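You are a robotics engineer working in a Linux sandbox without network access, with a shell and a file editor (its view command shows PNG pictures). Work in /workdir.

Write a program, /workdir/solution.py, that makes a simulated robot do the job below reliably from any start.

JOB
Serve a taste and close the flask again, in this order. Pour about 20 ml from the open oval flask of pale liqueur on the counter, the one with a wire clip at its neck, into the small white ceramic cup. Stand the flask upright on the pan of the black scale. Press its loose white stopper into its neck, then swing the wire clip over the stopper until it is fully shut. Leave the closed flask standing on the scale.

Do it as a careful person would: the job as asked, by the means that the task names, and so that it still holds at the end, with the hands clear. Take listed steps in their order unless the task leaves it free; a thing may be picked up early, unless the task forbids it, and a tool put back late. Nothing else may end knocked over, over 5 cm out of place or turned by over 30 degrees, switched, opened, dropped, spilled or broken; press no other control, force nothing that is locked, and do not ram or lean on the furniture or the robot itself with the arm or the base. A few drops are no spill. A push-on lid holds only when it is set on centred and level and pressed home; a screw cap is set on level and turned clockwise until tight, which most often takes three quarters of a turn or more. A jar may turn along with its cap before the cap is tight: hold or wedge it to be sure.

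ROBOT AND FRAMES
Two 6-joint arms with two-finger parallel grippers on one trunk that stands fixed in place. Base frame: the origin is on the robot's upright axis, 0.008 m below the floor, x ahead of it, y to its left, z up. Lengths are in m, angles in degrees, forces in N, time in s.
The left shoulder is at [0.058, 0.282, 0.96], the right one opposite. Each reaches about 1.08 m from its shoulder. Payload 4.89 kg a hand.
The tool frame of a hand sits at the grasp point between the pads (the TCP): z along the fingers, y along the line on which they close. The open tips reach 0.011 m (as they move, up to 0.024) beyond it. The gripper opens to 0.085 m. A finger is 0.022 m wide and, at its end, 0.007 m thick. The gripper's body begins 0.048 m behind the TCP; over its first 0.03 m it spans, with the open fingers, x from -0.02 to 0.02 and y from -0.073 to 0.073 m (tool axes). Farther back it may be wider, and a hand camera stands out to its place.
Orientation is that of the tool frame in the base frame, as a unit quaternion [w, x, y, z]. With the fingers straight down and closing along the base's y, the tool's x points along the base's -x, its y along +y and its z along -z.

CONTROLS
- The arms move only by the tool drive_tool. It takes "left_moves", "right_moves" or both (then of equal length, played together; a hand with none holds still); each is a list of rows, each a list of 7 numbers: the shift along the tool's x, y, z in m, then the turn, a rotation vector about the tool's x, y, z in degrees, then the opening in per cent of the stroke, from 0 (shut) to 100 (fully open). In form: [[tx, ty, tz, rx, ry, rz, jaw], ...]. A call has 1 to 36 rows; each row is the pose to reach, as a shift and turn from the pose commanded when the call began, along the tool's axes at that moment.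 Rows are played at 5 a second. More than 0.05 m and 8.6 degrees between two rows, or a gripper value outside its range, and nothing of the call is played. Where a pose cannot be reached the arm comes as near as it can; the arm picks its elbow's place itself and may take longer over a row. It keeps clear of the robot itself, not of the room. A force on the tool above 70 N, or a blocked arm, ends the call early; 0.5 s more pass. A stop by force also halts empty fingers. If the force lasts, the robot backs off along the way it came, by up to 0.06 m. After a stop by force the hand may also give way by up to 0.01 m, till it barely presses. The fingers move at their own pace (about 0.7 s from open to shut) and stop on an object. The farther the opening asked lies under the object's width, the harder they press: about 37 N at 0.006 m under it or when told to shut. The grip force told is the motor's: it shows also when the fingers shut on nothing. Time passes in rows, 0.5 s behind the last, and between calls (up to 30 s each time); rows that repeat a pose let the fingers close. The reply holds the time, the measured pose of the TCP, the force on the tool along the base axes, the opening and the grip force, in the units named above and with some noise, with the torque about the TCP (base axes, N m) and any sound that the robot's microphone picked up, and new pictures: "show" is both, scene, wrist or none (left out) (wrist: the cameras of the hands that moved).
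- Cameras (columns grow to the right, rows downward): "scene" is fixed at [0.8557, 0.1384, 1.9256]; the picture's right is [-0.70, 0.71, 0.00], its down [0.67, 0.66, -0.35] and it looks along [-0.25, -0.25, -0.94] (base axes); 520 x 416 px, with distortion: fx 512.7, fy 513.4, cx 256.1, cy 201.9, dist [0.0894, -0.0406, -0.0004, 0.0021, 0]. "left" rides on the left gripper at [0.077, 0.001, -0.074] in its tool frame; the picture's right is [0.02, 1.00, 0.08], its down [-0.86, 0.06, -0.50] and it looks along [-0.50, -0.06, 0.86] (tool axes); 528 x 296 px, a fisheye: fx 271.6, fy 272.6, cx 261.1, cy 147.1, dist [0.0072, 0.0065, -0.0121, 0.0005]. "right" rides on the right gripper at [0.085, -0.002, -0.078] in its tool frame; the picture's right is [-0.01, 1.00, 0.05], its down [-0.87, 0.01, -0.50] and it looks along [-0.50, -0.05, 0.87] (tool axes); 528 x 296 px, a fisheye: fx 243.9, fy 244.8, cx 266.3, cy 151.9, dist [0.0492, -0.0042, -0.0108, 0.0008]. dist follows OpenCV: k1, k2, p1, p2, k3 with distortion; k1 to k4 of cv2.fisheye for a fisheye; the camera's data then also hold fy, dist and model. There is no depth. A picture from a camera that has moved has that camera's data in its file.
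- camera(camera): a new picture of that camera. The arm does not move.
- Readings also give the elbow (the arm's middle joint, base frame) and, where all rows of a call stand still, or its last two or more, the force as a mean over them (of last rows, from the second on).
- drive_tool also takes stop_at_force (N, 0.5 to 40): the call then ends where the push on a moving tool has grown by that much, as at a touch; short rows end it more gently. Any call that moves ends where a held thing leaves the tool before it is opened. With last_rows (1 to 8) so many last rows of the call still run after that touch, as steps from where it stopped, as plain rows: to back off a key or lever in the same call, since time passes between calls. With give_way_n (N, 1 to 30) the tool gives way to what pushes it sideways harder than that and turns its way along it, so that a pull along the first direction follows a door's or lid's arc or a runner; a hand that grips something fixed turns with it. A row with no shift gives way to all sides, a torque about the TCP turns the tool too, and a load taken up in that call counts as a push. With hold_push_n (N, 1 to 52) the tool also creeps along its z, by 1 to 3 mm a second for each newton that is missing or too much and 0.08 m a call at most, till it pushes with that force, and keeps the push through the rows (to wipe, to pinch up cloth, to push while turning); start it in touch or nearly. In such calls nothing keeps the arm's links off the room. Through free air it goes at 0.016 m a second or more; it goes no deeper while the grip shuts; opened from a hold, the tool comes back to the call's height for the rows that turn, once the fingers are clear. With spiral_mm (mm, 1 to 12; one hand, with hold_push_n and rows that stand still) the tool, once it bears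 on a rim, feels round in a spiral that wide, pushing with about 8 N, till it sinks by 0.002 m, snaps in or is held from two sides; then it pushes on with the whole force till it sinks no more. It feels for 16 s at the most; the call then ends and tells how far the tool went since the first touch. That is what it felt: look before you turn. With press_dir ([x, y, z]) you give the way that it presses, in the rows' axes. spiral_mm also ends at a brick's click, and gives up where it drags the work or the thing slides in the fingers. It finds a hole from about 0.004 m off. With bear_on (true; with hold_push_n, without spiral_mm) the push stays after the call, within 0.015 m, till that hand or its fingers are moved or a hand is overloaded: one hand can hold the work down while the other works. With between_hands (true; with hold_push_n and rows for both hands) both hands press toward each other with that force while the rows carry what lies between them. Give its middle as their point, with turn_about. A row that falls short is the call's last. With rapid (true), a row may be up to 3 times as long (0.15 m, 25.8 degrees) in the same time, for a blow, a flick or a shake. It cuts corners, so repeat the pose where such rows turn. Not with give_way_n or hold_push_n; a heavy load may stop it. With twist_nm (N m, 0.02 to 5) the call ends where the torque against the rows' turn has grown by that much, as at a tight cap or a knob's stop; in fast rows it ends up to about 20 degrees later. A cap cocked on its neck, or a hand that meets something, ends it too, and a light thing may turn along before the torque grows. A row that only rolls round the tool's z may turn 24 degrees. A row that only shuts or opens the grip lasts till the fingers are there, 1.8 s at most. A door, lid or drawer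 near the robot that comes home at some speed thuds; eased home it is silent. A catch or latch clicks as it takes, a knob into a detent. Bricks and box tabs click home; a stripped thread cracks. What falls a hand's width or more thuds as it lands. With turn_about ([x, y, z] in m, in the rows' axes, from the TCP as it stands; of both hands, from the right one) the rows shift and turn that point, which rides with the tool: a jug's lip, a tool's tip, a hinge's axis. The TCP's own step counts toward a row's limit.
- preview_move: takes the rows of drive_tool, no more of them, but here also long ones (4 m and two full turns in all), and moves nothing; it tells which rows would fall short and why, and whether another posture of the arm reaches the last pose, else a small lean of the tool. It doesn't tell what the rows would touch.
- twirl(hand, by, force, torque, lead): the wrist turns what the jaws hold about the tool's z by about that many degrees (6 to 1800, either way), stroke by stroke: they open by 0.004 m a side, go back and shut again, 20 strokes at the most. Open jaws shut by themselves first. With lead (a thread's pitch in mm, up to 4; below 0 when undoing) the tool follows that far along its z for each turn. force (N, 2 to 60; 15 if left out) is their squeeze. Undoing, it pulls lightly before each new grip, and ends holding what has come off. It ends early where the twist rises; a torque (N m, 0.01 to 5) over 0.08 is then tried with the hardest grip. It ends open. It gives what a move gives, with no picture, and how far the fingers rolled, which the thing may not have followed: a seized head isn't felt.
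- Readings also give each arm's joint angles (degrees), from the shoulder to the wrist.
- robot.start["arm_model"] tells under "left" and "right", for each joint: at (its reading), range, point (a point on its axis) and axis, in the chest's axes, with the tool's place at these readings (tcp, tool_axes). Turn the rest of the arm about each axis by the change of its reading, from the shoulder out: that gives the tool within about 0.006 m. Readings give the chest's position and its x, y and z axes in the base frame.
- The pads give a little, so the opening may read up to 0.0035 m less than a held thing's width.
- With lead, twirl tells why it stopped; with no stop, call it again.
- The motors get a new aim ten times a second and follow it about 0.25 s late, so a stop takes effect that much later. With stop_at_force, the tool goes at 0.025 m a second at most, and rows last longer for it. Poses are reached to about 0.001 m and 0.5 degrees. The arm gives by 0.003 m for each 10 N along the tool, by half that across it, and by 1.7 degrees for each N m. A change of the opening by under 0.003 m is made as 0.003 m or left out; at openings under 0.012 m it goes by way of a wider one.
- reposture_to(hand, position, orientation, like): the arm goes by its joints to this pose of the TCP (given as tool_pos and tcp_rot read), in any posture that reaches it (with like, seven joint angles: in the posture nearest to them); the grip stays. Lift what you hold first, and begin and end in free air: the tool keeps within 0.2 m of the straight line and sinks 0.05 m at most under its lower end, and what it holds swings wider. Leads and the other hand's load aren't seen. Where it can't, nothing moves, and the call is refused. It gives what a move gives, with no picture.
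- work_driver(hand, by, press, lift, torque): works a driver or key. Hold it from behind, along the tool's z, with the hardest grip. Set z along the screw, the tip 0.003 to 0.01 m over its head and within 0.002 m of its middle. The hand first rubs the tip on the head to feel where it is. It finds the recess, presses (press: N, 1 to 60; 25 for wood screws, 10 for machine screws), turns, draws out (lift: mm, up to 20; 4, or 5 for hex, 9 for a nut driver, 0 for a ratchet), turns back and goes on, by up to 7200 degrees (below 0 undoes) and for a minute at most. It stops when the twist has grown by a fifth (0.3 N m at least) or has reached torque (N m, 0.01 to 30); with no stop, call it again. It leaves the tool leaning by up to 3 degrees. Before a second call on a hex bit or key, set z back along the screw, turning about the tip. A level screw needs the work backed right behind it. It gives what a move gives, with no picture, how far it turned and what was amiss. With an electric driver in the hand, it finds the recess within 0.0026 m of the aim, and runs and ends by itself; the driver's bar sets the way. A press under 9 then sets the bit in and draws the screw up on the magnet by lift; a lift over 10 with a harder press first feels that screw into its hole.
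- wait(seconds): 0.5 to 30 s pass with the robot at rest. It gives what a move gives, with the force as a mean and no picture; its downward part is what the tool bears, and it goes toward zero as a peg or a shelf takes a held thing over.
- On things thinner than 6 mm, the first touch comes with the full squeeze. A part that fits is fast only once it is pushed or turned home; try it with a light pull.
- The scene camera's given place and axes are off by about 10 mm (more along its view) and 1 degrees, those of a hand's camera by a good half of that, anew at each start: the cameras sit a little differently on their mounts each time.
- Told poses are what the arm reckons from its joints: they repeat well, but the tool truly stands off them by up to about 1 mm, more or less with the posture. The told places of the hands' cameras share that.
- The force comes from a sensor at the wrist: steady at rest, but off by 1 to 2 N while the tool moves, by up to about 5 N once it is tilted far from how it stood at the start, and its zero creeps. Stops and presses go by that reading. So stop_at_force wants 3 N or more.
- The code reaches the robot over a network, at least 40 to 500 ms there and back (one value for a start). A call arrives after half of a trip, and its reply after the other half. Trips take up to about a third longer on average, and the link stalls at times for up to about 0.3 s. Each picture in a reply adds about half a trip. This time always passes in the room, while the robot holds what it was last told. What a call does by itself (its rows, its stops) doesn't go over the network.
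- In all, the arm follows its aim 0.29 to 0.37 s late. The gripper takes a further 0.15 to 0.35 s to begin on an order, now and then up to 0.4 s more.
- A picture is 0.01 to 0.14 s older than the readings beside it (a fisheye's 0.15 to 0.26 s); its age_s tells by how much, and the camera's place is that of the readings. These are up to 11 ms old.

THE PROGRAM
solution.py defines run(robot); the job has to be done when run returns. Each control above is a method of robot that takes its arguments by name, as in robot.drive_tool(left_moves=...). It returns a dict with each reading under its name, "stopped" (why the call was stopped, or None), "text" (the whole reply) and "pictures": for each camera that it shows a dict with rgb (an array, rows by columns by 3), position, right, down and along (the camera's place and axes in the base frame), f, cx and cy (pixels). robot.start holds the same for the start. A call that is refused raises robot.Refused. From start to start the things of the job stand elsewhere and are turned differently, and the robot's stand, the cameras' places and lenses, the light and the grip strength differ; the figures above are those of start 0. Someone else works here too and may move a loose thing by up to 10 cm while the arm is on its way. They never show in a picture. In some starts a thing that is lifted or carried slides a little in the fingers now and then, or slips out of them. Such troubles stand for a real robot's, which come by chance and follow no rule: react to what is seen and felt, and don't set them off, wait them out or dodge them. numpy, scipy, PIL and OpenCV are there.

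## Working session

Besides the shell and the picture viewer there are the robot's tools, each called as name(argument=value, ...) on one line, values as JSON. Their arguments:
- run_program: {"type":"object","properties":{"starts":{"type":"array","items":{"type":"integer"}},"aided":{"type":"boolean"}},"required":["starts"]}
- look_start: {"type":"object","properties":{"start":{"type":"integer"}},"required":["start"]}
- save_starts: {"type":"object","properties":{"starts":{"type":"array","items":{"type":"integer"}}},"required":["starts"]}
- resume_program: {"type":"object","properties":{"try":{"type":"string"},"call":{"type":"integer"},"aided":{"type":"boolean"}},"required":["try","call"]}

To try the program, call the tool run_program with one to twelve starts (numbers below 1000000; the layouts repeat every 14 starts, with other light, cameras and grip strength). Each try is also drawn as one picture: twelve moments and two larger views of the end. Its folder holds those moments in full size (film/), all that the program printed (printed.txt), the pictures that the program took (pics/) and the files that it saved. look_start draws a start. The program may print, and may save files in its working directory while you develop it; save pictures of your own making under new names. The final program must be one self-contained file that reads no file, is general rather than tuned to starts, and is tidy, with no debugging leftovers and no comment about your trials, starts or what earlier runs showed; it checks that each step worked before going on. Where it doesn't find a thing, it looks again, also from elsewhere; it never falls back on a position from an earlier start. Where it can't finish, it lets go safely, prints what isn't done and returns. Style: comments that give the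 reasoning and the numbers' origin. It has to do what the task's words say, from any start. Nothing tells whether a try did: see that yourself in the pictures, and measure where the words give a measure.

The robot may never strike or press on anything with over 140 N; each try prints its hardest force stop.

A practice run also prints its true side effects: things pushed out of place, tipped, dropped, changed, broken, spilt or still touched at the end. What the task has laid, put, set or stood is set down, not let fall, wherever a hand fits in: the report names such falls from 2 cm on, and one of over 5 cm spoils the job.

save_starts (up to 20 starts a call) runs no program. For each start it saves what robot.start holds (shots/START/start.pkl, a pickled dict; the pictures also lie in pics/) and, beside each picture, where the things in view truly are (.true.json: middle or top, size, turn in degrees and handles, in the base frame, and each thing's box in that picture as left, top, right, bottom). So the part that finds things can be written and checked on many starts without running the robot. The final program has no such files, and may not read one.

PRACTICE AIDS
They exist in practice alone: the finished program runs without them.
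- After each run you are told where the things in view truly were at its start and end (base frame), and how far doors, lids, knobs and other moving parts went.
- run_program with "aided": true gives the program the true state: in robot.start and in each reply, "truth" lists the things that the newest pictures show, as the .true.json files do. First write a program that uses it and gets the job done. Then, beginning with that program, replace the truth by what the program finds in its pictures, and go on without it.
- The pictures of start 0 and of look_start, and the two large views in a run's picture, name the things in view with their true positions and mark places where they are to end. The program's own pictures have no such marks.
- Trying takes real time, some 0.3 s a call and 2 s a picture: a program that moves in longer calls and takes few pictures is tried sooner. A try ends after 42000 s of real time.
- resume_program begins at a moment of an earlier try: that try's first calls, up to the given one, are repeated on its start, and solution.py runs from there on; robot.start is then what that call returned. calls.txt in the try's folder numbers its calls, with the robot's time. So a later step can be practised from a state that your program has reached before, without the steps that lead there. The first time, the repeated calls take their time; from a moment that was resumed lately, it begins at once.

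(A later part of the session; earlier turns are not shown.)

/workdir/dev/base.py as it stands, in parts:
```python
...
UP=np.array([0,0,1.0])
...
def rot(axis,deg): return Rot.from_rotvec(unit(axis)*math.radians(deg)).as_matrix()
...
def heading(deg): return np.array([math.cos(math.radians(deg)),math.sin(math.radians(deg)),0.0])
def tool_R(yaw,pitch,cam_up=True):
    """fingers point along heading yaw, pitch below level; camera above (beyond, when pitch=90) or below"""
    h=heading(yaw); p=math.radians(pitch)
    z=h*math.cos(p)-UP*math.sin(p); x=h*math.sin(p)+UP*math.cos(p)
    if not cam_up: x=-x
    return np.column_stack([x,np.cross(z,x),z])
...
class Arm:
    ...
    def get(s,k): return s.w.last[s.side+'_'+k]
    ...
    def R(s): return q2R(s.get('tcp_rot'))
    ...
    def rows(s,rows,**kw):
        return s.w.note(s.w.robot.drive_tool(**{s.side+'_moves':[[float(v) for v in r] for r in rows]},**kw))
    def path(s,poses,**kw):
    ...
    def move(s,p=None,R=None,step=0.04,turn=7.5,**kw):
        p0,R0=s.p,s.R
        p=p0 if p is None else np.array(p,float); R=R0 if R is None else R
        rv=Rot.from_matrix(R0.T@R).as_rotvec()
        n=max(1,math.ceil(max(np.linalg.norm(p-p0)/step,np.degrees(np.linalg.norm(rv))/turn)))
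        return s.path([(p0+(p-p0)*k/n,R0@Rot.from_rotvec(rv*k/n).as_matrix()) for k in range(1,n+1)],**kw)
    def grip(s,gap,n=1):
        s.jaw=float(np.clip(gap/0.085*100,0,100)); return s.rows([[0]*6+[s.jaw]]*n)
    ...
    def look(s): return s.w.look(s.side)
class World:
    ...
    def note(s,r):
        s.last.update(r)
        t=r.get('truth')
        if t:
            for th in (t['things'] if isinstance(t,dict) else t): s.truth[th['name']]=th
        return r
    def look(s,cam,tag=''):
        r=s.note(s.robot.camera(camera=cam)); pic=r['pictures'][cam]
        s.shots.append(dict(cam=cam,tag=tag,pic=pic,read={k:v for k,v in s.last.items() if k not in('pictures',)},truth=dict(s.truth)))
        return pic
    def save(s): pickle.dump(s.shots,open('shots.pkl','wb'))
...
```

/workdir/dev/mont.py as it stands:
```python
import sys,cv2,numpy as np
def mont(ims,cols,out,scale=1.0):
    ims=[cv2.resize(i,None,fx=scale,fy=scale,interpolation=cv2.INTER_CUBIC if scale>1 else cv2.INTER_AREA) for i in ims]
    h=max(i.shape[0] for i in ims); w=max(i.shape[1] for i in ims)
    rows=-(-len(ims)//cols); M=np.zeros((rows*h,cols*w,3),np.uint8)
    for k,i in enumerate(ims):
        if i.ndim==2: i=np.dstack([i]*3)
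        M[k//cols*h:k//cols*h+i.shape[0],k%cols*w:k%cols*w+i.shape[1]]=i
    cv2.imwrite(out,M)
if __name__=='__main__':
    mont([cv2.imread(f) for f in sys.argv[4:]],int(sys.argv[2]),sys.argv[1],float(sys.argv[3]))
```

View /workdir/pics/a.png

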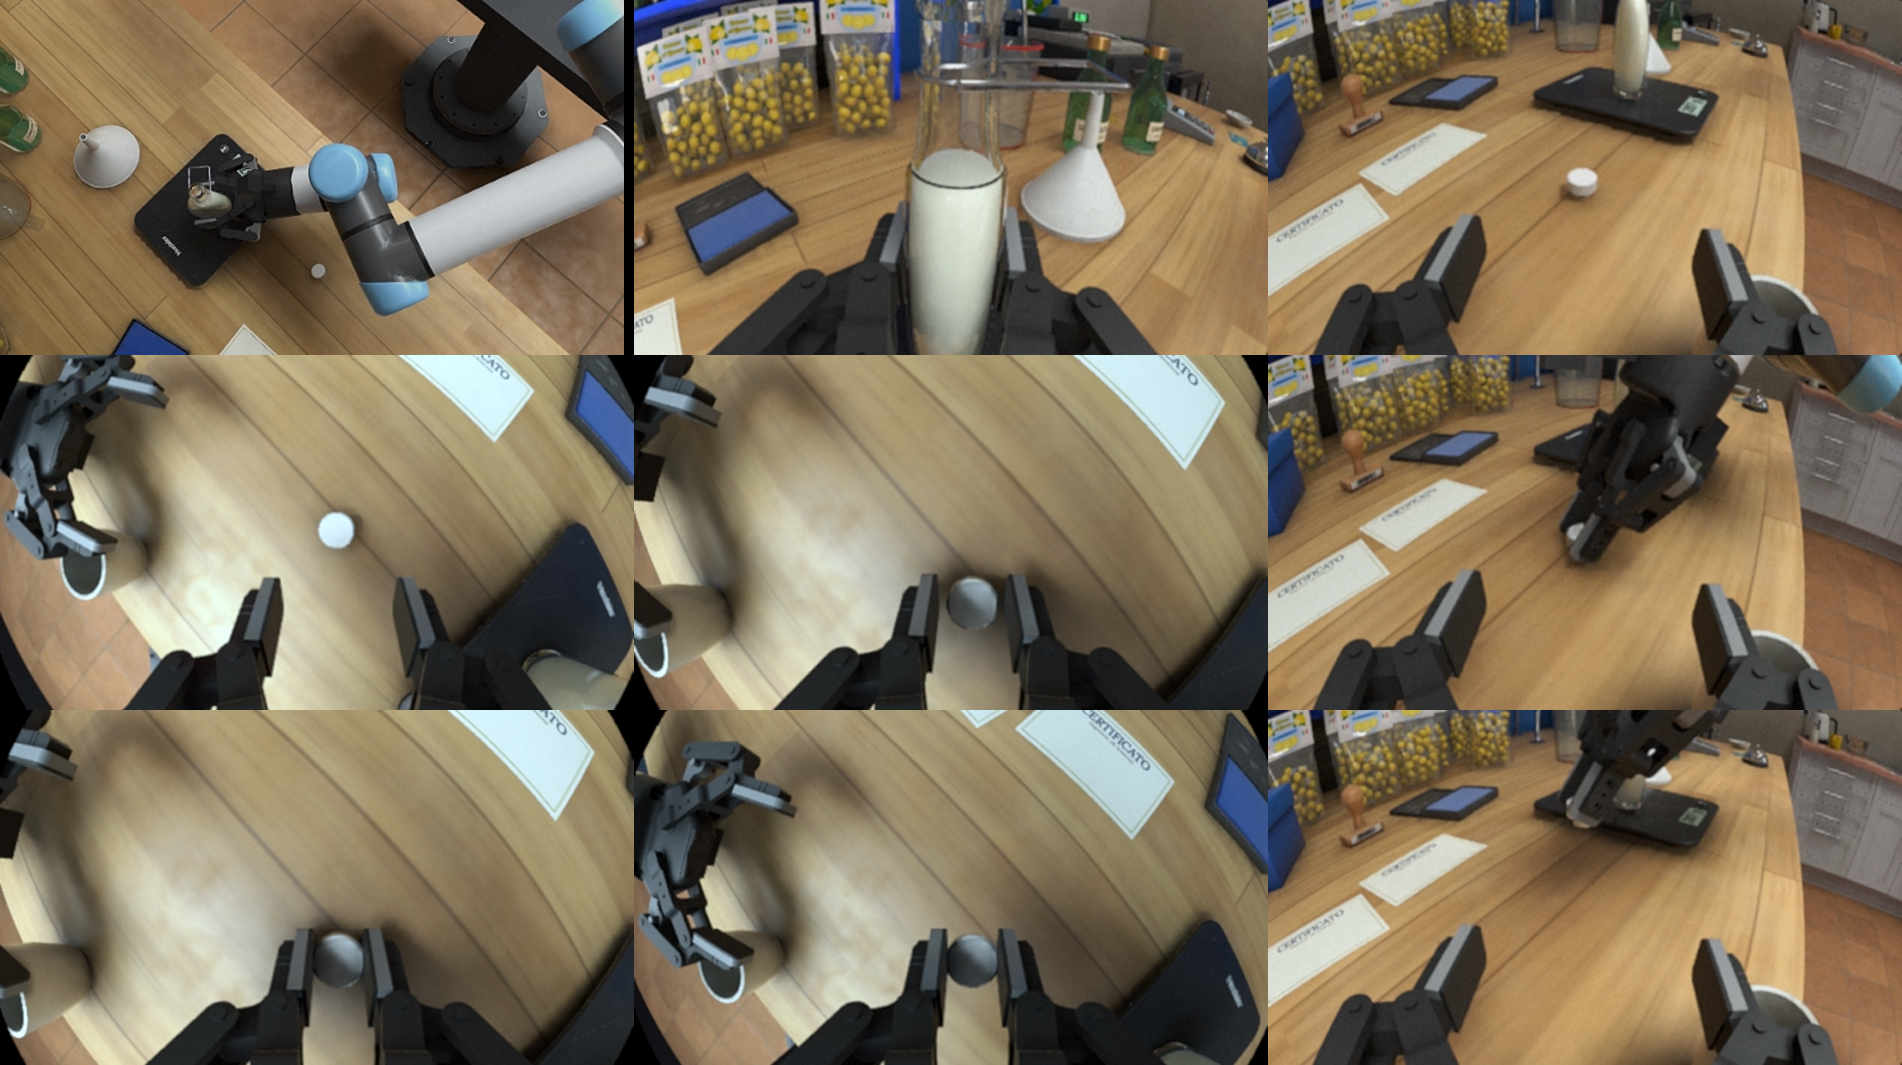

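```bash
cd /workdir; head -20 runs/007_start0/calls.txt | tr '\n' ';'
cat > dev/e5.py <<'EOF'
def snd(r): return [l for l in r['text'].split('\n') if not any(l.startswith(k) for k in('left_','right_','chest','time'))]
def run(robot):
    w=World(robot); L=w.L; Rt=w.Rt; w.note(robot.wait(seconds=0.5)); L.jaw=0
    try:
        z0=0.858; s=np.array([0.789,0.075,z0]); R=tool_R(50,60)
        L.grip(0.085,3); g=L.p; RL=L.R; L.move(L.p-RL[:,2]*0.08); L.move([0.62,0.3,1.05],RL)
        Rt.move([0.65,-0.05,1.15],R); Rt.grip(0.04); Rt.move(s+UP*0.03-R[:,2]*0.08,R)
        off=UP*0.0335-heading(50)*0.003
        Rt.move(s+off,R,step=0.01); Rt.move(s+off,R); Rt.grip(0,3); print(Rt.p-s,Rt.get('finger_gap'))
        Rt.move([0.72,0.0,1.15],R); neck=np.array([0.845,-0.117,1.058])
        Rt.move(neck+off+UP*0.06-heading(50)*0.04,R)
        L.move(g-RL[:,2]*0.08,RL); L.move(g,RL,step=0.02); L.grip(0.04); L.grip(0,3)
        Rt.look(); print(w.truth['large clip top flask'],w.truth['bottle stopper'],Rt.p)
        neck[:2]=w.truth['large clip top flask']['centre'][:2]
        Rt.move(neck+off+UP*0.02,R,step=0.01); Rt.look();
        Rt.move(neck+off+UP*0.004,R,step=0.01);Rt.move(neck+off+UP*0.004,R,step=0.01); Rt.look(); print(w.truth['large clip top flask'],w.truth['bottle stopper'],Rt.p)
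        f0=np.array(w.note(robot.wait(seconds=0.5))['right_mean force'])
        for k in range(22):
            r=Rt.rows([list(R.T@(-UP*0.001))+[0,0,0,0]]*3); f=np.array(r['right_mean force'])-f0
            print(k,(Rt.p-off-neck)*1000,f,Rt.get('finger_gap'),snd(r))
            if f[2]>25: break
        Rt.look(); print(w.truth['large clip top flask'],w.truth['bottle stopper'])
        Rt.grip(0.04,3); Rt.move(neck+UP*0.05-heading(50)*0.06,R); Rt.look(); print(w.truth['large clip top flask'],w.truth['bottle stopper'])
    finally: w.save()
EOF
cat dev/base.py dev/e5.py > solution.py
```

```text
1 4.3 s reposture_to;2 7.0 s reposture_to;3 10.2 s drive_tool;4 13.0 s drive_tool;5 13.9 s drive_tool;6 15.4 s drive_tool;7 17.1 s drive_tool;8 19.0 s drive_tool;9 21.9 s drive_tool;10 23.2 s drive_tool;11 24.8 s drive_tool;12 26.7 s drive_tool;13 26.7 s camera;14 28.4 s drive_tool;15 30.1 s drive_tool;16 30.2 s camera;17 32.3 s drive_tool;18 33.4 s drive_tool;19 35.9 s drive_tool;20 37.5 s drive_tool;
```

resume_program(try="runs/007_start0", call=15, aided=true)

```text
start 0: the program ran to its end; ended at 97 s after 49 calls; force stops 0; side effects: stock clip is still touched; picture: runs/008_start0/film.png
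truly, at the start (base frame, m): large clip top flask middle [0.786, 0.139, 0.949], turned 13.0 degrees; ceramic tasting cup middle [0.643, 0.173, 0.887], turned -179.0 degrees; kitchen scale pan top [0.863, -0.131, 0.876], turned -88.0 degrees; wire clip middle [0.792, 0.114, 1.016], turned to 85.0 degrees (shut 0.0, open 85.0)
truly, at the end (base frame, m): large clip top flask middle [0.845, -0.117, 0.967], turned -41.0 degrees; ceramic tasting cup middle [0.643, 0.173, 0.887], turned -179.0 degrees; kitchen scale pan top [0.863, -0.131, 0.876], turned -88.0 degrees; wire clip middle [0.828, -0.136, 1.034], turned to 85.0 degrees (shut 0.0, open 85.0); bottle stopper middle [0.845, -0.117, 1.061], turned -105.0 degrees; kitchen scale middle [0.845, -0.132, 0.867], turned -88.0 degrees; kitchen scale tare button middle [0.761, -0.19, 0.877], slid to -0.0 (shut 0.0, open 0.002); funnel middle [0.916, -0.333, 0.921], turned -2.0 degrees; certificate card middle [0.964, 0.113, 0.858], its own corners [[0.92, 0.173, 0.858], [0.933, 0.046, 0.858], [1.008, 0.054, 0.858], [0.995, 0.181, 0.858]], 100% lying open; ink pad middle [1.104, -0.013, 0.866], turned -73.0 degrees; second top base unit drawer middle [0.858, -0.345, 0.743], slid to 0.0 (shut 0.0, open 0.475); screw cap middle [0.996, -0.469, 1.018], turned -122.0 degrees; rubber stamp middle [1.114, 0.124, 0.897], turned -84.0 degrees; measuring jug middle [1.099, -0.375, 0.931], turned 115.0 degrees; empty refill bottle middle [0.996, -0.469, 0.941], turned -122.0 degrees; top base unit drawer middle [0.84, 0.204, 0.743], slid to 0.0 (shut 0.0, open 0.475)
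truly, parts that move: wire clip turns from 0 (shut) to 85 (open) degrees: 85 at the start, 85 to 85 on the way, 85 at the end; kitchen scale tare button slides from 0 (shut) to 2 (open) mm: -0 at the start, -0 to -0 on the way, -0 at the end; top base unit drawer slides from 0 (shut) to 475 (open) mm: 0 at the start, 0 to 0 on the way, 0 at the end; second base unit drawer slides from 0 (shut) to 475 (open) mm: 0 at the start, 0 to 0 on the way, 0 at the end; second top base unit drawer slides from 0 (shut) to 475 (open) mm: 0 at the start, 0 to 0 on the way, 0 at the end
out the tool's z of: [30.0, -310.0]"]
7 [-0.2716  0.6981 -5.    ] [-0.12 -0.2   0.18] 0.0235 ["right joints allow a turn about the tool's z of: [30.0, -310.0]"]
8 [-0.4716  0.5981 -6.1   ] [ 0.05 -0.1   0.14] 0.0235 ["right joints allow a turn about the tool's z of: [30.0, -310.0]"]
9 [-0.4716  0.4981 -6.7   ] [0.15 0.14 0.6 ] 0.0235 ["right joints allow a turn about the tool's z of: [30.0, -310.0]"]
10 [-0.6716  0.3981 -6.7   ] [0.3  0.3  2.54] 0.0235 ["right joints allow a turn about the tool's z of: [30.0, -310.0]"]
11 [-0.7716  0.2981 -6.7   ] [0.43 0.37 4.43] 0.0235 ["right joints allow a turn about the tool's z of: [30.0, -310.0]"]
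12 [-0.8716  0.2981 -6.7   ] [0.53 0.43 6.28] 0.0235 ["right joints allow a turn about the tool's z of: [30.0, -310.0]"]
13 [-0.6716  0.5981 -6.7   ] [-0.69 -0.39  7.68] 0.0235 ["right joints allow a turn about the tool's z of: [30.0, -310.0]"]
14 [-0.0716  0.0981 -6.3   ] [ 1.13 -0.69  9.59] 0.0235 ["right joints allow a turn about the tool's z of: [30.0, -310.0]", 'heard: snap']
15 [ 0.4284  0.0981 -6.4   ] [ 0.32 -1.02 10.64] 0.0235 ["right joints allow a turn about the tool's z of: [30.0, -310.0]"]
16 [-0.1716  0.0981 -6.3   ] [ 1.54 -1.08 12.9 ] 0.0235 ["right joints allow a turn about the tool's z of: [30.0, -310.0]"]
17 [ 0.4284  0.0981 -6.4   ] [ 0.36 -1.1  14.16] 0.0235 ["right joints allow a turn about the tool's z of: [30.0, -310.0]"]
18 [-0.2716 -0.0019 -6.4   ] [ 1.75 -1.2  16.2 ] 0.0235 ["right joints allow a turn about the tool's z of: [30.0, -310.0]"]
19 [ 0.2284  0.0981 -6.4   ] [ 0.78 -1.17 17.39] 0.0235 ["right joints allow a turn about the tool's z of: [30.0, -310.0]"]
20 [ 0.2284 -0.0019 -6.4   ] [ 1.05 -0.94 19.51] 0.0235 ["right joints allow a turn about the tool's z of: [30.0, -310.0]"]
21 [-0.1716 -0.2019 -6.4   ] [ 1.05  0.19 21.49] 0.0235 ["right joints allow a turn about the tool's z of: [30.0, -310.0]"]
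{'name': 'large clip top flask', 'centre': [0.845, -0.117, 0.967], 'size': [0.071, 0.034, 0.182], 'yaw': -41.0, 'tilt': 0, 'foot_top_z': [0.876, 1.058]} {'name': 'bottle stopper', 'centre': [0.844, -0.117, 1.061], 'size': [0.024, 0.024, 0.017], 'yaw': -105.0, 'tilt': 0, 'foot_top_z': [1.052, 1.069]}
{'name': 'large clip top flask', 'centre': [0.845, -0.117, 0.967], 'size': [0.071, 0.034, 0.182], 'yaw': -41.0, 'tilt': 0, 'foot_top_z': [0.876, 1.058]} {'name': 'bottle stopper', 'centre': [0.845, -0.117, 1.061], 'size': [0.024, 0.024, 0.017], 'yaw': -105.0, 'tilt': 0, 'foot_top_z': [1.052, 1.069]}
```

```bash
cd /workdir; cut -c1-330 runs/008_start0/printed.txt | head -3;  cut -c1-70 runs/008_start0/printed.txt | sed -n 4,11p; tail -3 runs/008_start0/calls.txt; python3 - <<'EOF'
import sys,glob,cv2,pickle; sys.path.insert(0,'dev')
from mont import mont
S=pickle.load(open('runs/008_start0/shots.pkl','rb'))
mont([s['pic']['rgb'][-296:,:,::-1] for s in S],3,'pics/a.png',1.2)
EOF
```

```text
[-0.0015 -0.0023  0.0331] 0.0235
{'name': 'large clip top flask', 'centre': [0.845, -0.117, 0.967], 'size': [0.071, 0.034, 0.182], 'yaw': -41.0, 'tilt': 0, 'foot_top_z': [0.876, 1.058]} {'name': 'bottle stopper', 'centre': [0.819, -0.148, 1.127], 'size': [0.024, 0.024, 0.017], 'yaw': -104.0, 'tilt': 0, 'foot_top_z': [1.118, 1.135]} [ 0.8175 -0.1497  1.1509]
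{'name': 'large clip top flask', 'centre': [0.845, -0.117, 0.967], 'size': [0.071, 0.034, 0.182], 'yaw': -41.0, 'tilt': 0, 'foot_top_z': [0.876, 1.058]} {'name': 'bottle stopper', 'centre': [0.845, -0.117, 1.07], 'size': [0.024, 0.024, 0.017], 'yaw': -105.0, 'tilt': 0, 'foot_top_z': [1.062, 1.079]} [ 0.8431 -0.1193  1.0947]
0 [-0.3716  0.5981  2.3   ] [ 0.02 -0.25 -0.17] 0.0235 ["right joints 
1 [-0.4716  0.4981  1.3   ] [-0.24 -0.44  0.01] 0.0235 ["right joints 
2 [-0.1716  0.3981  0.4   ] [-0.11 -0.35  0.15] 0.0235 ["right joints 
3 [-0.4716  0.3981 -0.8   ] [-0.08 -0.3  -0.05] 0.0235 ["right joints 
4 [-0.4716  0.4981 -1.9   ] [-0.13 -0.25  0.08] 0.0235 ["right joints 
5 [-0.4716  0.5981 -2.8   ] [-0.2  -0.28  0.2 ] 0.0235 ["right joints 
6 [-0.3716  0.6981 -3.9   ] [-0.21 -0.28  0.28] 0.0235 ["right joints 
7 [-0.2716  0.6981 -5.    ] [-0.12 -0.2   0.18] 0.0235 ["right joints 
62 96.3 s drive_tool
63 97.4 s drive_tool
64 97.4 s camera
```

View /workdir/pics/a.png

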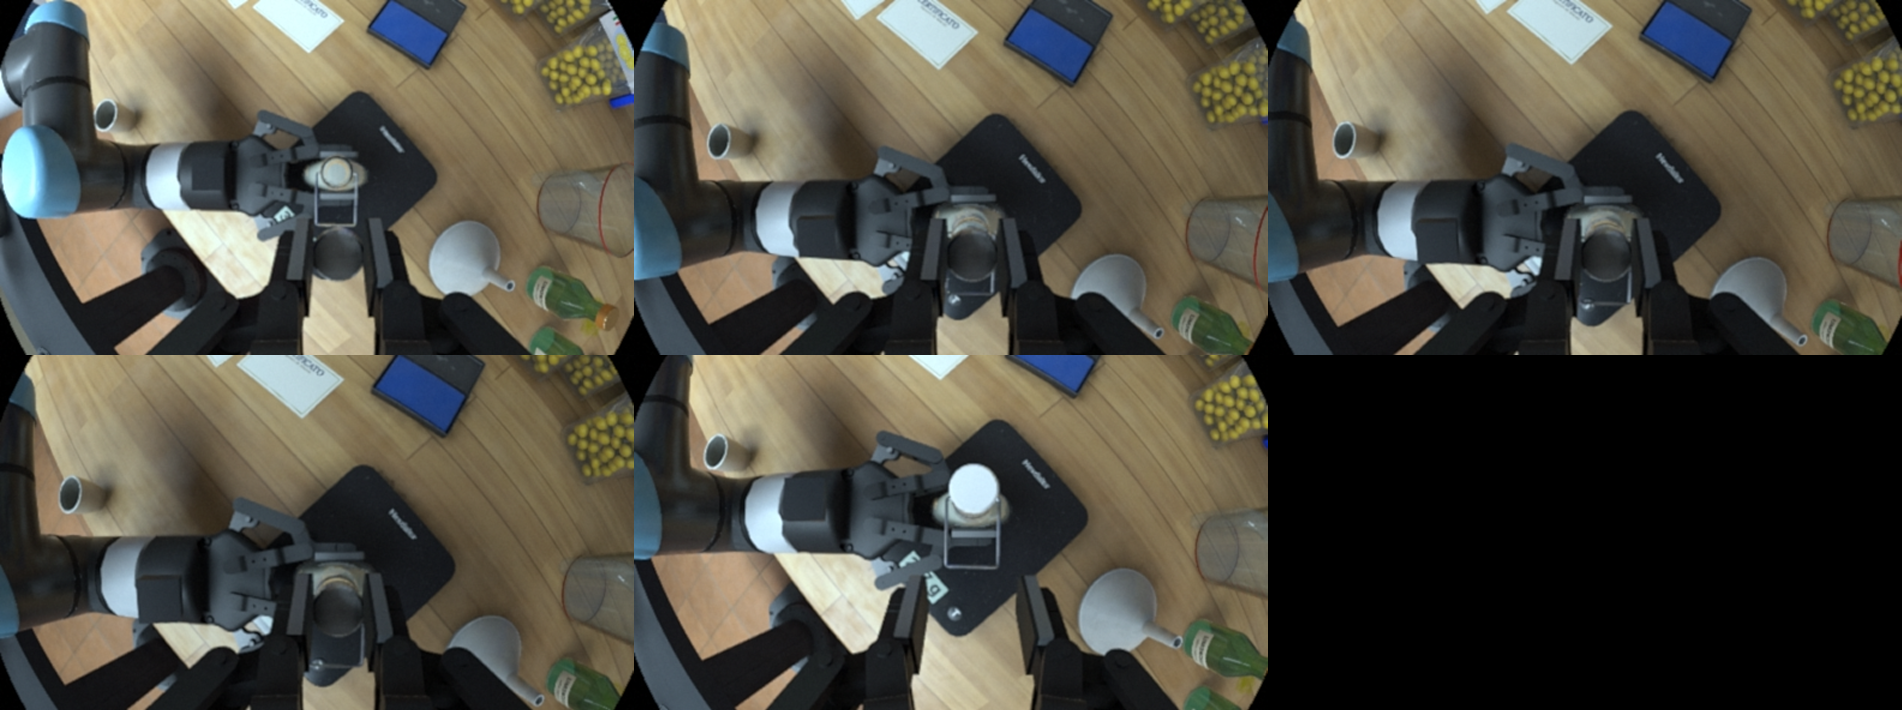

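```bash
cd /workdir; cat > dev/e6.py <<'EOF'
def snd(r): return [l for l in r['text'].split('\n') if not any(l.startswith(k) for k in('left','right','chest','time'))]
def run(robot):
    w=World(robot); L=w.L; Rt=w.Rt; w.note(robot.wait(seconds=0.5)); L.jaw=0
    try:
        R=tool_R(49,60); Rt.grip(0.042,3); piv=np.array([0.845,-0.117,1.032]); d=-heading(49)
        def at(a): return piv+0.0405*(d*math.sin(math.radians(a))+UP*math.cos(math.radians(a)))-R[:,2]*0.016
        Rt.move(at(85)+UP*0.03,R,step=0.01); Rt.move(at(85),R,step=0.01); Rt.move(at(85),R); Rt.look()
        r=w.note(robot.wait(seconds=0.5)); f0=np.array(r['right_mean force']); l0=np.array(r['left_mean force'])
        Rt.grip(0,3); print(Rt.get('finger_gap'),Rt.get('force')-f0); Rt.look(); print(w.truth['wire clip'])
        prev=85
        for a in list(range(80,20,-10))+list(range(24,-25,-3)):
            r=Rt.rows([list(R.T@(at(a)-at(prev)))+[0,0,0,0]]*3); f=np.array(r['right_mean force'])-f0; prev=a
            if a%6==0: Rt.look()
            print(a,np.round((Rt.p-at(a))*1000,1),'along %.1f up %.1f'%(f@d,f[2]),np.round(L.get('force')-l0,1),Rt.get('finger_gap'),snd(r),w.truth['wire clip']['now'],w.truth['large clip top flask']['tilt'],r.get('heard'))
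            if np.linalg.norm(f)>25: break
        Rt.grip(0.045,3); Rt.move(Rt.p+UP*0.04-heading(50)*0.04,R); Rt.look(); print(w.truth['large clip top flask'],w.truth['wire clip'])
    finally: w.save()
EOF
cat dev/base.py dev/e6.py > solution.py
```

```text
(no output)
```

resume_program(try="runs/008_start0", call=64, aided=true)

```text
start 0: the program ran to its end; ended at 141 s after 46 calls; force stops 0; side effects: stock clip is still touched; picture: runs/009_start0/film.png
truly, at the start (base frame, m): large clip top flask middle [0.786, 0.139, 0.949], turned 13.0 degrees; ceramic tasting cup middle [0.643, 0.173, 0.887], turned -179.0 degrees; kitchen scale pan top [0.863, -0.131, 0.876], turned -88.0 degrees; wire clip middle [0.792, 0.114, 1.016], turned to 85.0 degrees (shut 0.0, open 85.0)
truly, at the end (base frame, m): large clip top flask middle [0.845, -0.117, 0.967], turned -41.0 degrees; ceramic tasting cup middle [0.643, 0.173, 0.887], turned -179.0 degrees; wire clip middle [0.844, -0.119, 1.058], turned to 5.6 degrees (shut 0.0, open 85.0); bottle stopper middle [0.846, -0.117, 1.061], turned -115.0 degrees; kitchen scale middle [0.845, -0.132, 0.867], turned -88.0 degrees; kitchen scale tare button middle [0.761, -0.19, 0.877], slid to -0.0 (shut 0.0, open 0.002); funnel middle [0.916, -0.333, 0.921], turned -2.0 degrees; certificate card middle [0.964, 0.113, 0.858], its own corners [[0.92, 0.173, 0.858], [0.933, 0.046, 0.858], [1.008, 0.054, 0.858], [0.995, 0.181, 0.858]], 100% lying open; ink pad middle [1.104, -0.013, 0.866], turned -73.0 degrees; rubber stamp middle [1.114, 0.124, 0.897], turned -84.0 degrees; measuring jug middle [1.099, -0.375, 0.931], turned 115.0 degrees; screw cap middle [0.996, -0.469, 1.018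], turned -122.0 degrees; empty refill bottle middle [0.996, -0.469, 0.941], turned -122.0 degrees; certificate card middle [0.939, 0.253, 0.858], its own corners [[0.906, 0.319, 0.858], [0.897, 0.192, 0.858], [0.973, 0.187, 0.858], [0.982, 0.313, 0.858]], 100% lying open; lemon sweets bag middle [1.231, -0.235, 0.971], turned -101.0 degrees; lemon sweets bag middle [1.272, -0.07, 0.961], turned -87.0 degrees
truly, parts that move: wire clip turns from 0 (shut) to 85 (open) degrees: 85 at the start, 5.2 to 85 on the way, 5.6 at the end; kitchen scale tare button slides from 0 (shut) to 2 (open) mm: -0 at the start, -0 to -0 on the way, -0 at the end
0.0324 [ 2.04 -2.65  0.48]
{'name': 'wire clip', 'centre': [0.828, -0.136, 1.034], 'handles': [[0.818, -0.147, 1.036]], 'moves': 'turns', 'axis': [0.75, -0.66, 0.0], 'pivot': [0.845, -0.117, 1.032], 'now': 85.0, 'shut_open': [0.0, 85.0]}
80 [-0.3 -0.3 -1.8] along -0.3 up -4.0 [-0.4  0.8  2.4] 0.0324 [] 81.9 0 None
70 [-0.2 -0.  -1. ] along 0.5 up -3.7 [0.5 0.8 3.1] 0.0324 [] 68.9 0 None
60 [ 0.1  0.1 -1.7] along 0.7 up -5.1 [0.3 0.6 3.6] 0.0324 [] 58.8 0 None
50 [ 0.3 -0.1 -2.2] along 0.9 up -6.2 [0.8 0.4 3.3] 0.0324 [] 48.7 0 None
40 [-0.2 -0.2 -1.1] along 0.7 up -7.5 [1.2 0.3 4.8] 0.0324 [] 37.7 0 None
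30 [-0.8 -0.3 -1.3] along 1.2 up -8.4 [0.7 1.  5.2] 0.0324 [] 27.6 0 None
24 [-0.3 -0.7 -1.1] along 1.9 up -8.3 [2.1 0.8 5.1] 0.0324 [] 22.1 0 None
21 [-0.1 -0.7 -1.1] along 2.4 up -8.7 [2.6 1.1 4.8] 0.0324 [] 19.0 0 None
18 [-0.3 -0.3 -1.1] along 2.6 up -8.6 [2.  1.5 4.9] 0.0324 [] 16.3 1 None
15 [-0.6 -0.7 -1.3] along 2.9 up -8.5 [2.  1.8 4.6] 0.0324 [] 13.5 0 None
12 [-0.4 -0.9 -1.1] along 3.2 up -8.8 [2.4 1.1 5.4] 0.0324 [] 10.6 0 None
9 [-0.5 -1.  -0.7] along 3.3 up -9.3 [2.8 1.4 5.5] 0.0324 [] 7.7 0 None
6 [-0.9 -0.5 -1.1] along 4.0 up -8.5 [2.3 3.7 4.9] 0.0324 [] 5.5 1 None
3 [-0.9 -1.3 -1.2] along 5.5 up -8.6 [3.9 3.7 5.4] 0.0324 [] 5.4 1 None
0 [-0.7 -1.6 -1.1] along 7.8 up -8.8 [5.6 4.3 6.1] 0.0324 [] 5.3 1 None
-3 [-1.1 -2.3 -1.4] along 9.0 up -8.2 [6.2 6.7 4.6] 0.0324 [] 5.2 2 None
-6 [-1.4 -2.5 -0.8] along 10.7 up -8.6 [7.1 7.5 4.9] 0.0324 [] 5.2 2 None
-9 [-0.2 -0.2  2.6] along 5.8 up -2.8 [ 0.4 -0.5  1.6] 0.0324 [] 5.7 0 None
-12 [-0.2 -0.7  3.2] along 2.5 up 4.8 [1.3 1.4 0.1] 0.0324 [] 5.6 1 None
-15 [-0.6 -0.8  3.5] along 4.9 up 4.4 [3.5 2.  1.1] 0.0324 [] 5.5 1 None
-18 [-0.9 -1.3  4.2] along 6.5 up 5.9 [4.5 3.8 0.6] 0.0324 [] 5.4 1 None
-21 [-1.4 -2.1  4.9] along 7.5 up 7.6 [5.4 4.1 0.5] 0.0324 [] 5.3 2 None
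-24 [-1.8 -2.7  5.6] along 9.1 up 8.8 [5.7 5.1 0. ] 0.0324 [] 5.2 2 None
{'name': 'large clip top flask', 'centre': [0.845, -0.117, 0.967], 'size': [0.071, 0.034, 0.182], 'yaw': -41.0, 'tilt': 0, 'foot_top_z': [0.876, 1.058]} {'name': 'wire clip', 'centre': [0.844, -0.119, 1.058], 'handles': [[0.843, -0.12, 1.072]], 'moves': 'turns', 'axis': [0.76, -0.65, 0.0], 'pivot': [0.846, -0.117, 1.032], 'now': 5.6, 'shut_open': [0.0, 85.0]}
```

```bash
cd /workdir; python3 - <<'EOF'
import sys,glob,cv2,pickle; sys.path.insert(0,'dev')
from mont import mont
S=pickle.load(open('runs/009_start0/shots.pkl','rb'))
mont([s['pic']['rgb'][96:,180:380,::-1] for s in [S[i] for i in (0,1,2,4,6,7,8,10,-2,-1)]],5,'pics/a.png',1.9)
EOF
```

```text
(no output)
```

View /workdir/pics/a.png

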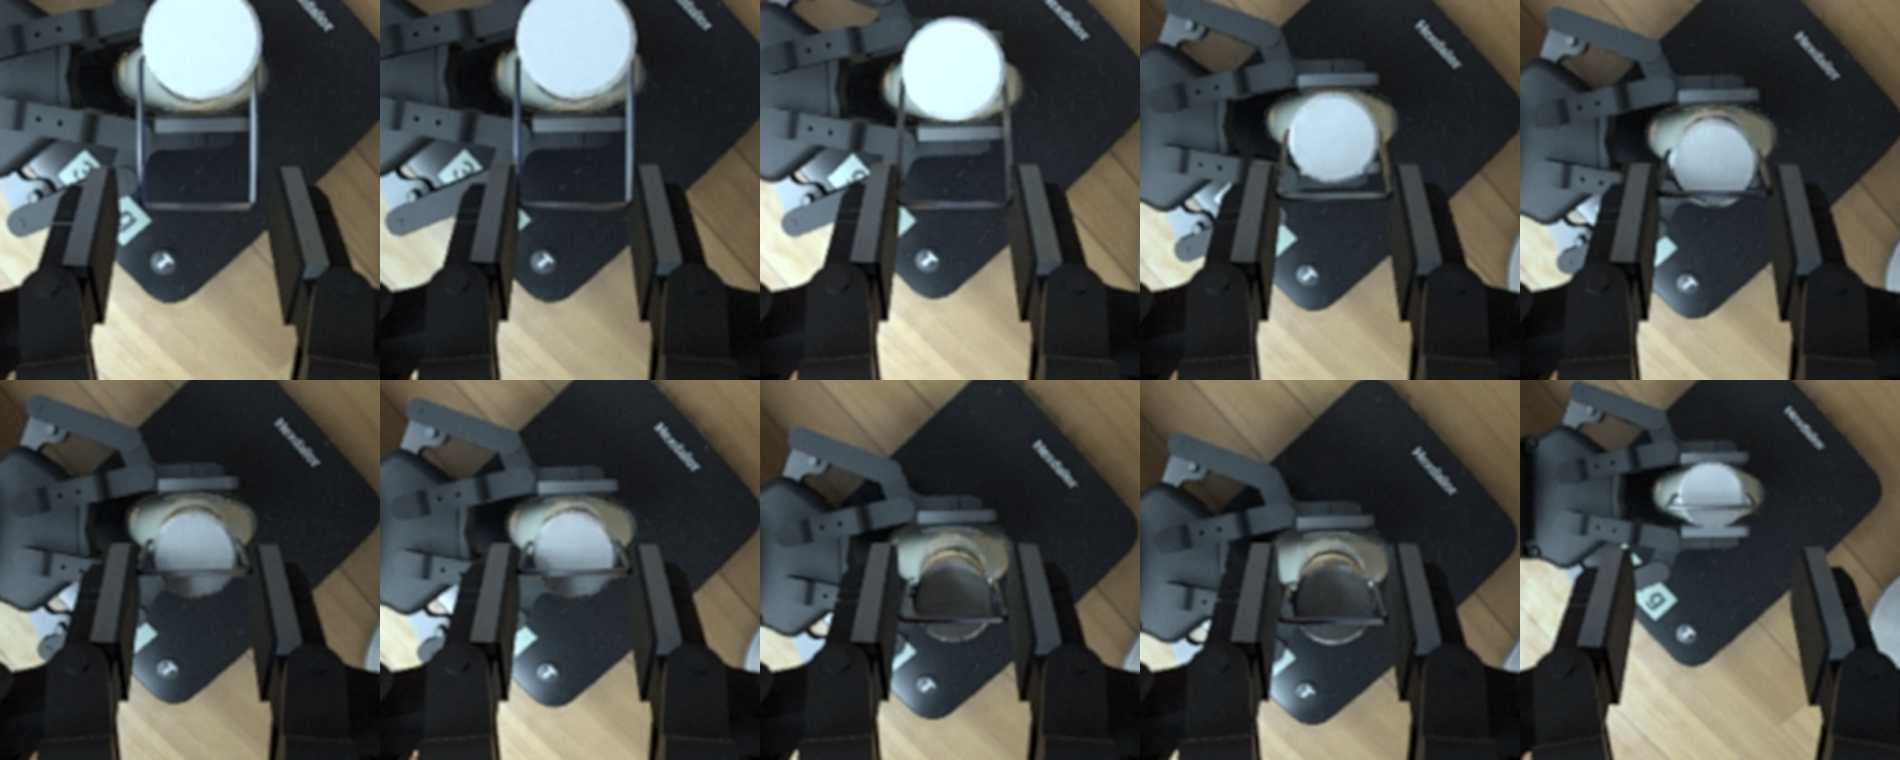

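```bash
cd /workdir; tail -1 runs/009_start0/calls.txt; cat > dev/e7.py <<'EOF'
def snd(r): return [l for l in r['text'].split('\n') if not any(l.startswith(k) for k in('left','right','chest','time'))]
def run(robot):
    w=World(robot); L=w.L; Rt=w.Rt; w.note(robot.wait(seconds=0.5)); L.jaw=0
    try:
        d=heading(49); top=np.array([0.8455,-0.117,1.069])
        R=tool_R(49,60); Rt.grip(0,3)
        Rt.move(top+UP*0.08-d*0.04,R)
        # fingers close along the push, the back of one finger meets the bar
        R2=tool_R(49+90,90); R2=rot(heading(49+90),-25)@R2
        Rt.move(top+UP*0.08-d*0.04,R2); print(Rt.q); R=R2
        tip=R[:,2]*0.024
        p=top+UP*0.004-d*0.02-tip
        Rt.move(p,R,step=0.01); Rt.move(p,R); Rt.look()
        r=w.note(robot.wait(seconds=0.5)); f0=np.array(r['right_mean force']); l0=np.array(r['left_mean force'])
        for a in range(30):
            r=Rt.rows([list(R.T@(d*0.002))+[0,0,0,0]]*3); f=np.array(r['right_mean force'])-f0
            if a%4==0: Rt.look()
            print(a,np.round((Rt.p+tip-top)@d*1000,1),np.round((Rt.p+tip-top)[2]*1000,1),'along %.1f up %.1f'%(f@d,f[2]),np.round(L.get('force')-l0,1),L.get('finger_gap'),snd(r),w.truth['wire clip']['now'],w.truth['large clip top flask']['tilt'],r.get('heard'))
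            if np.linalg.norm(f)>35 or r.get('heard'): break
        Rt.look(); L.look()
        Rt.move(p,R,step=0.004); Rt.move(Rt.p+UP*0.04,R); Rt.look(); print(w.truth['large clip top flask'],w.truth['wire clip'])
    finally: w.save()
EOF
cat dev/base.py dev/e7.py > solution.py
```

```text
110 141.4 s camera
```

resume_program(try="runs/009_start0", call=110, aided=true)

```text
start 0: the program ran to its end; ended at 197 s after 51 calls; force stops 0; side effects: stock clip is still touched; picture: runs/010_start0/film.png
truly, at the start (base frame, m): large clip top flask middle [0.786, 0.139, 0.949], turned 13.0 degrees; ceramic tasting cup middle [0.643, 0.173, 0.887], turned -179.0 degrees; kitchen scale pan top [0.863, -0.131, 0.876], turned -88.0 degrees; wire clip middle [0.792, 0.114, 1.016], turned to 85.0 degrees (shut 0.0, open 85.0)
truly, at the end (base frame, m): large clip top flask middle [0.845, -0.117, 0.967], turned -41.0 degrees; ceramic tasting cup middle [0.643, 0.173, 0.887], turned -179.0 degrees; wire clip middle [0.841, -0.123, 1.057], turned to 20.3 degrees (shut 0.0, open 85.0); bottle stopper middle [0.847, -0.116, 1.061], turned -115.0 degrees; kitchen scale middle [0.845, -0.132, 0.867], turned -88.0 degrees; kitchen scale tare button middle [0.761, -0.19, 0.877], slid to -0.0 (shut 0.0, open 0.002); funnel middle [0.916, -0.333, 0.921], turned -2.0 degrees; certificate card middle [0.964, 0.113, 0.858], its own corners [[0.92, 0.173, 0.858], [0.933, 0.046, 0.858], [1.008, 0.054, 0.858], [0.995, 0.181, 0.858]], 100% lying open; ink pad middle [1.104, -0.013, 0.866], turned -73.0 degrees; rubber stamp middle [1.114, 0.124, 0.897], turned -84.0 degrees; measuring jug middle [1.099, -0.375, 0.931], turned 115.0 degrees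; empty refill bottle middle [0.996, -0.469, 0.941], turned -122.0 degrees; screw cap middle [0.996, -0.469, 1.018], turned -122.0 degrees; certificate card middle [0.939, 0.253, 0.858], its own corners [[0.906, 0.319, 0.858], [0.897, 0.192, 0.858], [0.973, 0.187, 0.858], [0.982, 0.313, 0.858]], 100% lying open; lemon sweets bag middle [1.231, -0.235, 0.971], turned -101.0 degrees; lemon sweets bag middle [1.272, -0.07, 0.961], turned -87.0 degrees
truly, parts that move: wire clip turns from 0 (shut) to 85 (open) degrees: 85 at the start, 4.9 to 85 on the way, 20.3 at the end; kitchen scale tare button slides from 0 (shut) to 2 (open) mm: -0 at the start, -0 to -0 on the way, -0 at the end
[  5.1  31.4  56.4 106.1  73.   49. ]
0 -17.2 4.1 along -0.0 up 0.0 [-0.1 -0.1  0.1] 0.0332 [] 5.6 1 None
1 -15.5 4.2 along -0.1 up -0.0 [-0.  -0.3 -0.1] 0.0332 [] 5.6 1 None
2 -13.7 4.2 along 0.1 up 0.1 [ 0.1 -0.1 -0.1] 0.0332 [] 5.6 1 None
3 -11.5 4.3 along -0.1 up 0.0 [-0.1 -0.   0. ] 0.0332 [] 5.6 1 None
4 -9.6 4.3 along -0.3 up 0.0 [-0.2  0.1 -0.2] 0.0332 [] 5.6 1 None
5 -7.6 4.3 along -0.4 up -0.1 [-0.4 -0.   0.1] 0.0332 [] 5.6 1 None
6 -5.5 4.5 along -0.1 up 0.1 [-0.  -0.  -0.1] 0.0332 [] 5.6 1 None
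7 -3.6 4.7 along -0.4 up 0.2 [-0.  -0.  -0.3] 0.0332 [] 5.6 1 None
8 -1.9 4.7 along -0.4 up 0.2 [-0.2 -0.   0. ] 0.0332 [] 5.6 1 None
9 -0.2 4.7 along -1.3 up 1.1 [ 0.4  0.5 -0.2] 0.0332 [] 5.6 1 None
10 0.9 5.0 along -3.0 up 2.8 [1.8 1.4 0.3] 0.0332 [] 5.5 1 None
11 3.9 4.6 along -1.5 up 1.3 [-0.8 -0.3  0.6] 0.0332 [] 5.7 1 None
12 6.3 4.3 along -0.2 up -0.0 [-0.2 -0.8  0.5] 0.0332 [] 5.6 1 None
13 8.3 4.6 along -0.1 up 0.2 [-0.7 -0.6  0.6] 0.0332 [] 5.6 1 None
14 10.3 4.5 along -0.3 up 0.3 [-0.4 -0.6  0.7] 0.0332 [] 5.6 1 None
15 12.3 4.6 along -0.7 up 0.1 [-0.1 -0.7  0.5] 0.0332 [] 5.6 1 None
16 14.2 4.7 along -0.3 up -0.2 [-0.3 -0.5  0.5] 0.0332 [] 5.6 1 None
17 16.2 4.5 along -0.3 up 0.1 [-0.2 -0.8  0.6] 0.0332 [] 5.6 1 None
18 18.2 4.6 along -0.2 up 0.3 [-0.3 -0.6  0.6] 0.0332 [] 5.6 1 None
19 20.2 4.7 along -0.3 up 0.2 [-0.5 -0.6  0.5] 0.0332 [] 5.6 1 None
20 21.9 5.0 along -0.4 up 0.2 [-0.5 -0.7  0.4] 0.0332 [] 5.6 1 None
21 23.9 4.8 along -0.4 up 0.4 [-0.3 -0.8  0.4] 0.0332 [] 5.6 1 None
22 26.1 4.9 along -0.3 up 0.4 [-0.3 -0.6  0.5] 0.0332 [] 5.6 1 None
23 27.9 5.2 along -0.5 up 0.5 [-0.2 -0.8  0.4] 0.0332 [] 5.6 1 None
24 29.9 4.9 along -0.4 up 0.4 [-0.1 -0.7  0.5] 0.0332 [] 5.6 1 None
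25 31.9 5.1 along -0.3 up 0.6 [-0.2 -0.4  0.3] 0.0332 [] 5.6 1 None
26 33.7 5.0 along -0.5 up 0.3 [-0.1 -0.5  0.3] 0.0332 [] 5.6 1 None
27 35.8 5.0 along -0.3 up 0.1 [-0.5 -0.5  0.3] 0.0332 [] 5.6 1 None
28 37.8 5.0 along -0.5 up 0.2 [-0.3 -0.7  0.5] 0.0332 [] 5.6 1 None
29 39.8 5.0 along -0.4 up 0.5 [-0.4 -0.8  0.3] 0.0332 [] 5.6 1 None
{'name': 'large clip top flask', 'centre': [0.845, -0.117, 0.967], 'size': [0.071, 0.034, 0.182], 'yaw': -41.0, 'tilt': 1, 'foot_top_z': [0.876, 1.059]} {'name': 'wire clip', 'centre': [0.841, -0.123, 1.057], 'handles': [[0.838, -0.127, 1.07]], 'moves': 'turns', 'axis': [0.76, -0.65, -0.01], 'pivot': [0.846, -0.117, 1.032], 'now': 20.3, 'shut_open': [0.0, 85.0]}
```

```bash
cd /workdir; cat > dev/e7.py <<'EOF'
def snd(r): return [l for l in r['text'].split('\n') if not any(l.startswith(k) for k in('left','right','chest','time'))]
def run(robot):
    w=World(robot); L=w.L; Rt=w.Rt; w.note(robot.wait(seconds=0.5)); L.jaw=0
    try:
        d=heading(49); top=np.array([0.8455,-0.117,1.069])
        R=tool_R(49,60); Rt.grip(0.0255,3); print(Rt.get('finger_gap'))
        Rt.move(top+UP*0.08-d*0.04,R)
        tip=R[:,2]*0.022+R[:,0]*0.011
        p=top+UP*0.000-d*0.012-tip
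        Rt.move(p-d*0.01,R,step=0.01); Rt.move(p,R); Rt.look()
        r=w.note(robot.wait(seconds=0.5)); f0=np.array(r['right_mean force']); l0=np.array(r['left_mean force'])
        for a in range(22):
            r=Rt.rows([list(R.T@(d*0.002))+[0,0,0,Rt.jaw]]*3); f=np.array(r['right_mean force'])-f0
            if a%4==0: Rt.look()
            print(a,np.round((Rt.p+tip-top)@d*1000,1),np.round((Rt.p+tip-top)[2]*1000,1),'along %.1f up %.1f'%(f@d,f[2]),np.round(L.get('force')-l0,1),L.get('finger_gap'),snd(r),w.truth['wire clip']['now'],w.truth['large clip top flask']['tilt'],r.get('heard'))
            if np.linalg.norm(f)>35 or r.get('heard'): break
        Rt.look(); L.look()
        Rt.move(p,R,step=0.004); Rt.move(Rt.p+UP*0.04,R); Rt.look(); print(w.truth['large clip top flask'],w.truth['wire clip'])
    finally: w.save()
EOF
cat dev/base.py dev/e7.py > solution.py
```

```text
(no output)
```

resume_program(try="runs/009_start0", call=110, aided=true)

```text
start 0: the program ran to its end; ended at 182 s after 40 calls; force stops 0; side effects: stock clip is still touched; picture: runs/011_start0/film.png
truly, at the start (base frame, m): large clip top flask middle [0.786, 0.139, 0.949], turned 13.0 degrees; ceramic tasting cup middle [0.643, 0.173, 0.887], turned -179.0 degrees; kitchen scale pan top [0.863, -0.131, 0.876], turned -88.0 degrees; wire clip middle [0.792, 0.114, 1.016], turned to 85.0 degrees (shut 0.0, open 85.0)
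truly, at the end (base frame, m): large clip top flask middle [0.845, -0.116, 0.969], turned -41.0 degrees; ceramic tasting cup middle [0.643, 0.173, 0.887], turned -179.0 degrees; wire clip middle [0.85, -0.112, 1.06], turned to 5.6 degrees (shut 0.0, open 85.0); bottle stopper middle [0.852, -0.11, 1.063], turned -116.0 degrees; kitchen scale middle [0.845, -0.132, 0.867], turned -88.0 degrees; kitchen scale tare button middle [0.761, -0.19, 0.877], slid to -0.0 (shut 0.0, open 0.002); funnel middle [0.916, -0.333, 0.921], turned -2.0 degrees; certificate card middle [0.964, 0.113, 0.858], its own corners [[0.92, 0.173, 0.858], [0.933, 0.046, 0.858], [1.008, 0.054, 0.858], [0.995, 0.181, 0.858]], 100% lying open; ink pad middle [1.104, -0.013, 0.866], turned -73.0 degrees; rubber stamp middle [1.114, 0.124, 0.897], turned -84.0 degrees; measuring jug middle [1.099, -0.375, 0.931], turned 115.0 degrees; screw cap middle [0.996, -0.469, 1.018], turned -122.0 degrees; empty refill bottle middle [0.996, -0.469, 0.941], turned -122.0 degrees; certificate card middle [0.939, 0.253, 0.858], its own corners [[0.906, 0.319, 0.858], [0.897, 0.192, 0.858], [0.973, 0.187, 0.858], [0.982, 0.313, 0.858]], 100% lying open; lemon sweets bag middle [1.231, -0.235, 0.971], turned -101.0 degrees; lemon sweets bag middle [1.272, -0.07, 0.961], turned -87.0 degrees
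truly, parts that move: wire clip turns from 0 (shut) to 85 (open) degrees: 85 at the start, 4.6 to 85 on the way, 5.6 at the end; kitchen scale tare button slides from 0 (shut) to 2 (open) mm: -0 at the start, -0 to -0 on the way, -0 at the end
0.0251
0 -10.2 0.0 along 0.1 up -0.2 [-0.2 -0.3  0.2] 0.0332 [] 5.6 1 None
1 -8.4 -0.2 along 0.0 up -0.2 [-0.2 -0.5  0. ] 0.0332 [] 5.6 1 None
2 -6.5 -0.2 along -0.1 up 0.1 [-0.2 -0.4 -0.1] 0.0332 [] 5.6 1 None
3 -4.6 -0.2 along 0.1 up 0.4 [-0.2 -0.5 -0.1] 0.0332 [] 5.6 1 None
4 -2.3 0.3 along -1.9 up 0.6 [1.2 1.2 0.4] 0.0332 [] 5.5 1 None
5 -1.4 0.5 along -3.8 up 0.0 [2.  1.9 0.8] 0.0332 [] 5.4 2 None
6 0.4 0.4 along -5.5 up -0.1 [3.4 2.7 0.5] 0.0332 [] 5.3 2 None
7 2.1 0.6 along -7.2 up 1.4 [4.3 3.6 0.3] 0.0332 [] 5.2 2 None
8 2.9 0.6 along -9.0 up 1.2 [5.1 4.8 1. ] 0.0332 [] 5.1 3 None
9 4.8 0.6 along -10.5 up 0.8 [6.  6.  0.8] 0.0332 [] 5.1 3 None
10 6.2 0.7 along -12.2 up 1.2 [7.7 6.6 1.4] 0.0332 [] 5.0 3 None
11 7.9 1.0 along -13.4 up 1.4 [8.8 7.6 1.3] 0.0335 [] 4.9 4 None
12 9.8 0.8 along -14.8 up 1.9 [10.8  9.1  1. ] 0.0335 [] 4.8 4 None
13 11.2 0.6 along -15.7 up 1.7 [11.5  9.5  0.9] 0.0335 [] 4.8 5 None
14 13.2 0.7 along -16.6 up 1.2 [12.2 11.2  0.8] 0.034 [] 4.7 5 None
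15 15.2 0.9 along -17.0 up 0.9 [12.4 11.3  0.3] 0.0343 [] 4.7 6 None
16 16.7 0.8 along -17.3 up 1.0 [12.4 11.5  0.1] 0.0348 [] 4.7 7 None
17 19.2 0.7 along -17.3 up 1.0 [12.8 11.4 -0.5] 0.0351 [] 4.7 8 None
18 20.5 0.5 along -17.6 up 1.2 [12.7 11.7 -0.7] 0.0356 [] 4.7 9 None
19 22.7 0.2 along -17.8 up 1.1 [13.1 11.9 -1.3] 0.0359 [] 4.7 10 None
20 24.2 -0.2 along -18.3 up 0.7 [12.9 12.  -1.7] 0.0365 [] 4.7 11 None
21 25.7 0.0 along -19.6 up 0.5 [14.4 12.7 -1.9] 0.0365 [] 4.6 12 None
{'name': 'large clip top flask', 'centre': [0.845, -0.116, 0.969], 'size': [0.071, 0.034, 0.182], 'yaw': -41.0, 'tilt': 5, 'foot_top_z': [0.877, 1.062]} {'name': 'wire clip', 'centre': [0.85, -0.112, 1.06], 'handles': [[0.85, -0.113, 1.075]], 'moves': 'turns', 'axis': [0.75, -0.66, -0.01], 'pivot': [0.85, -0.112, 1.034], 'now': 5.6, 'shut_open': [0.0, 85.0]}
```

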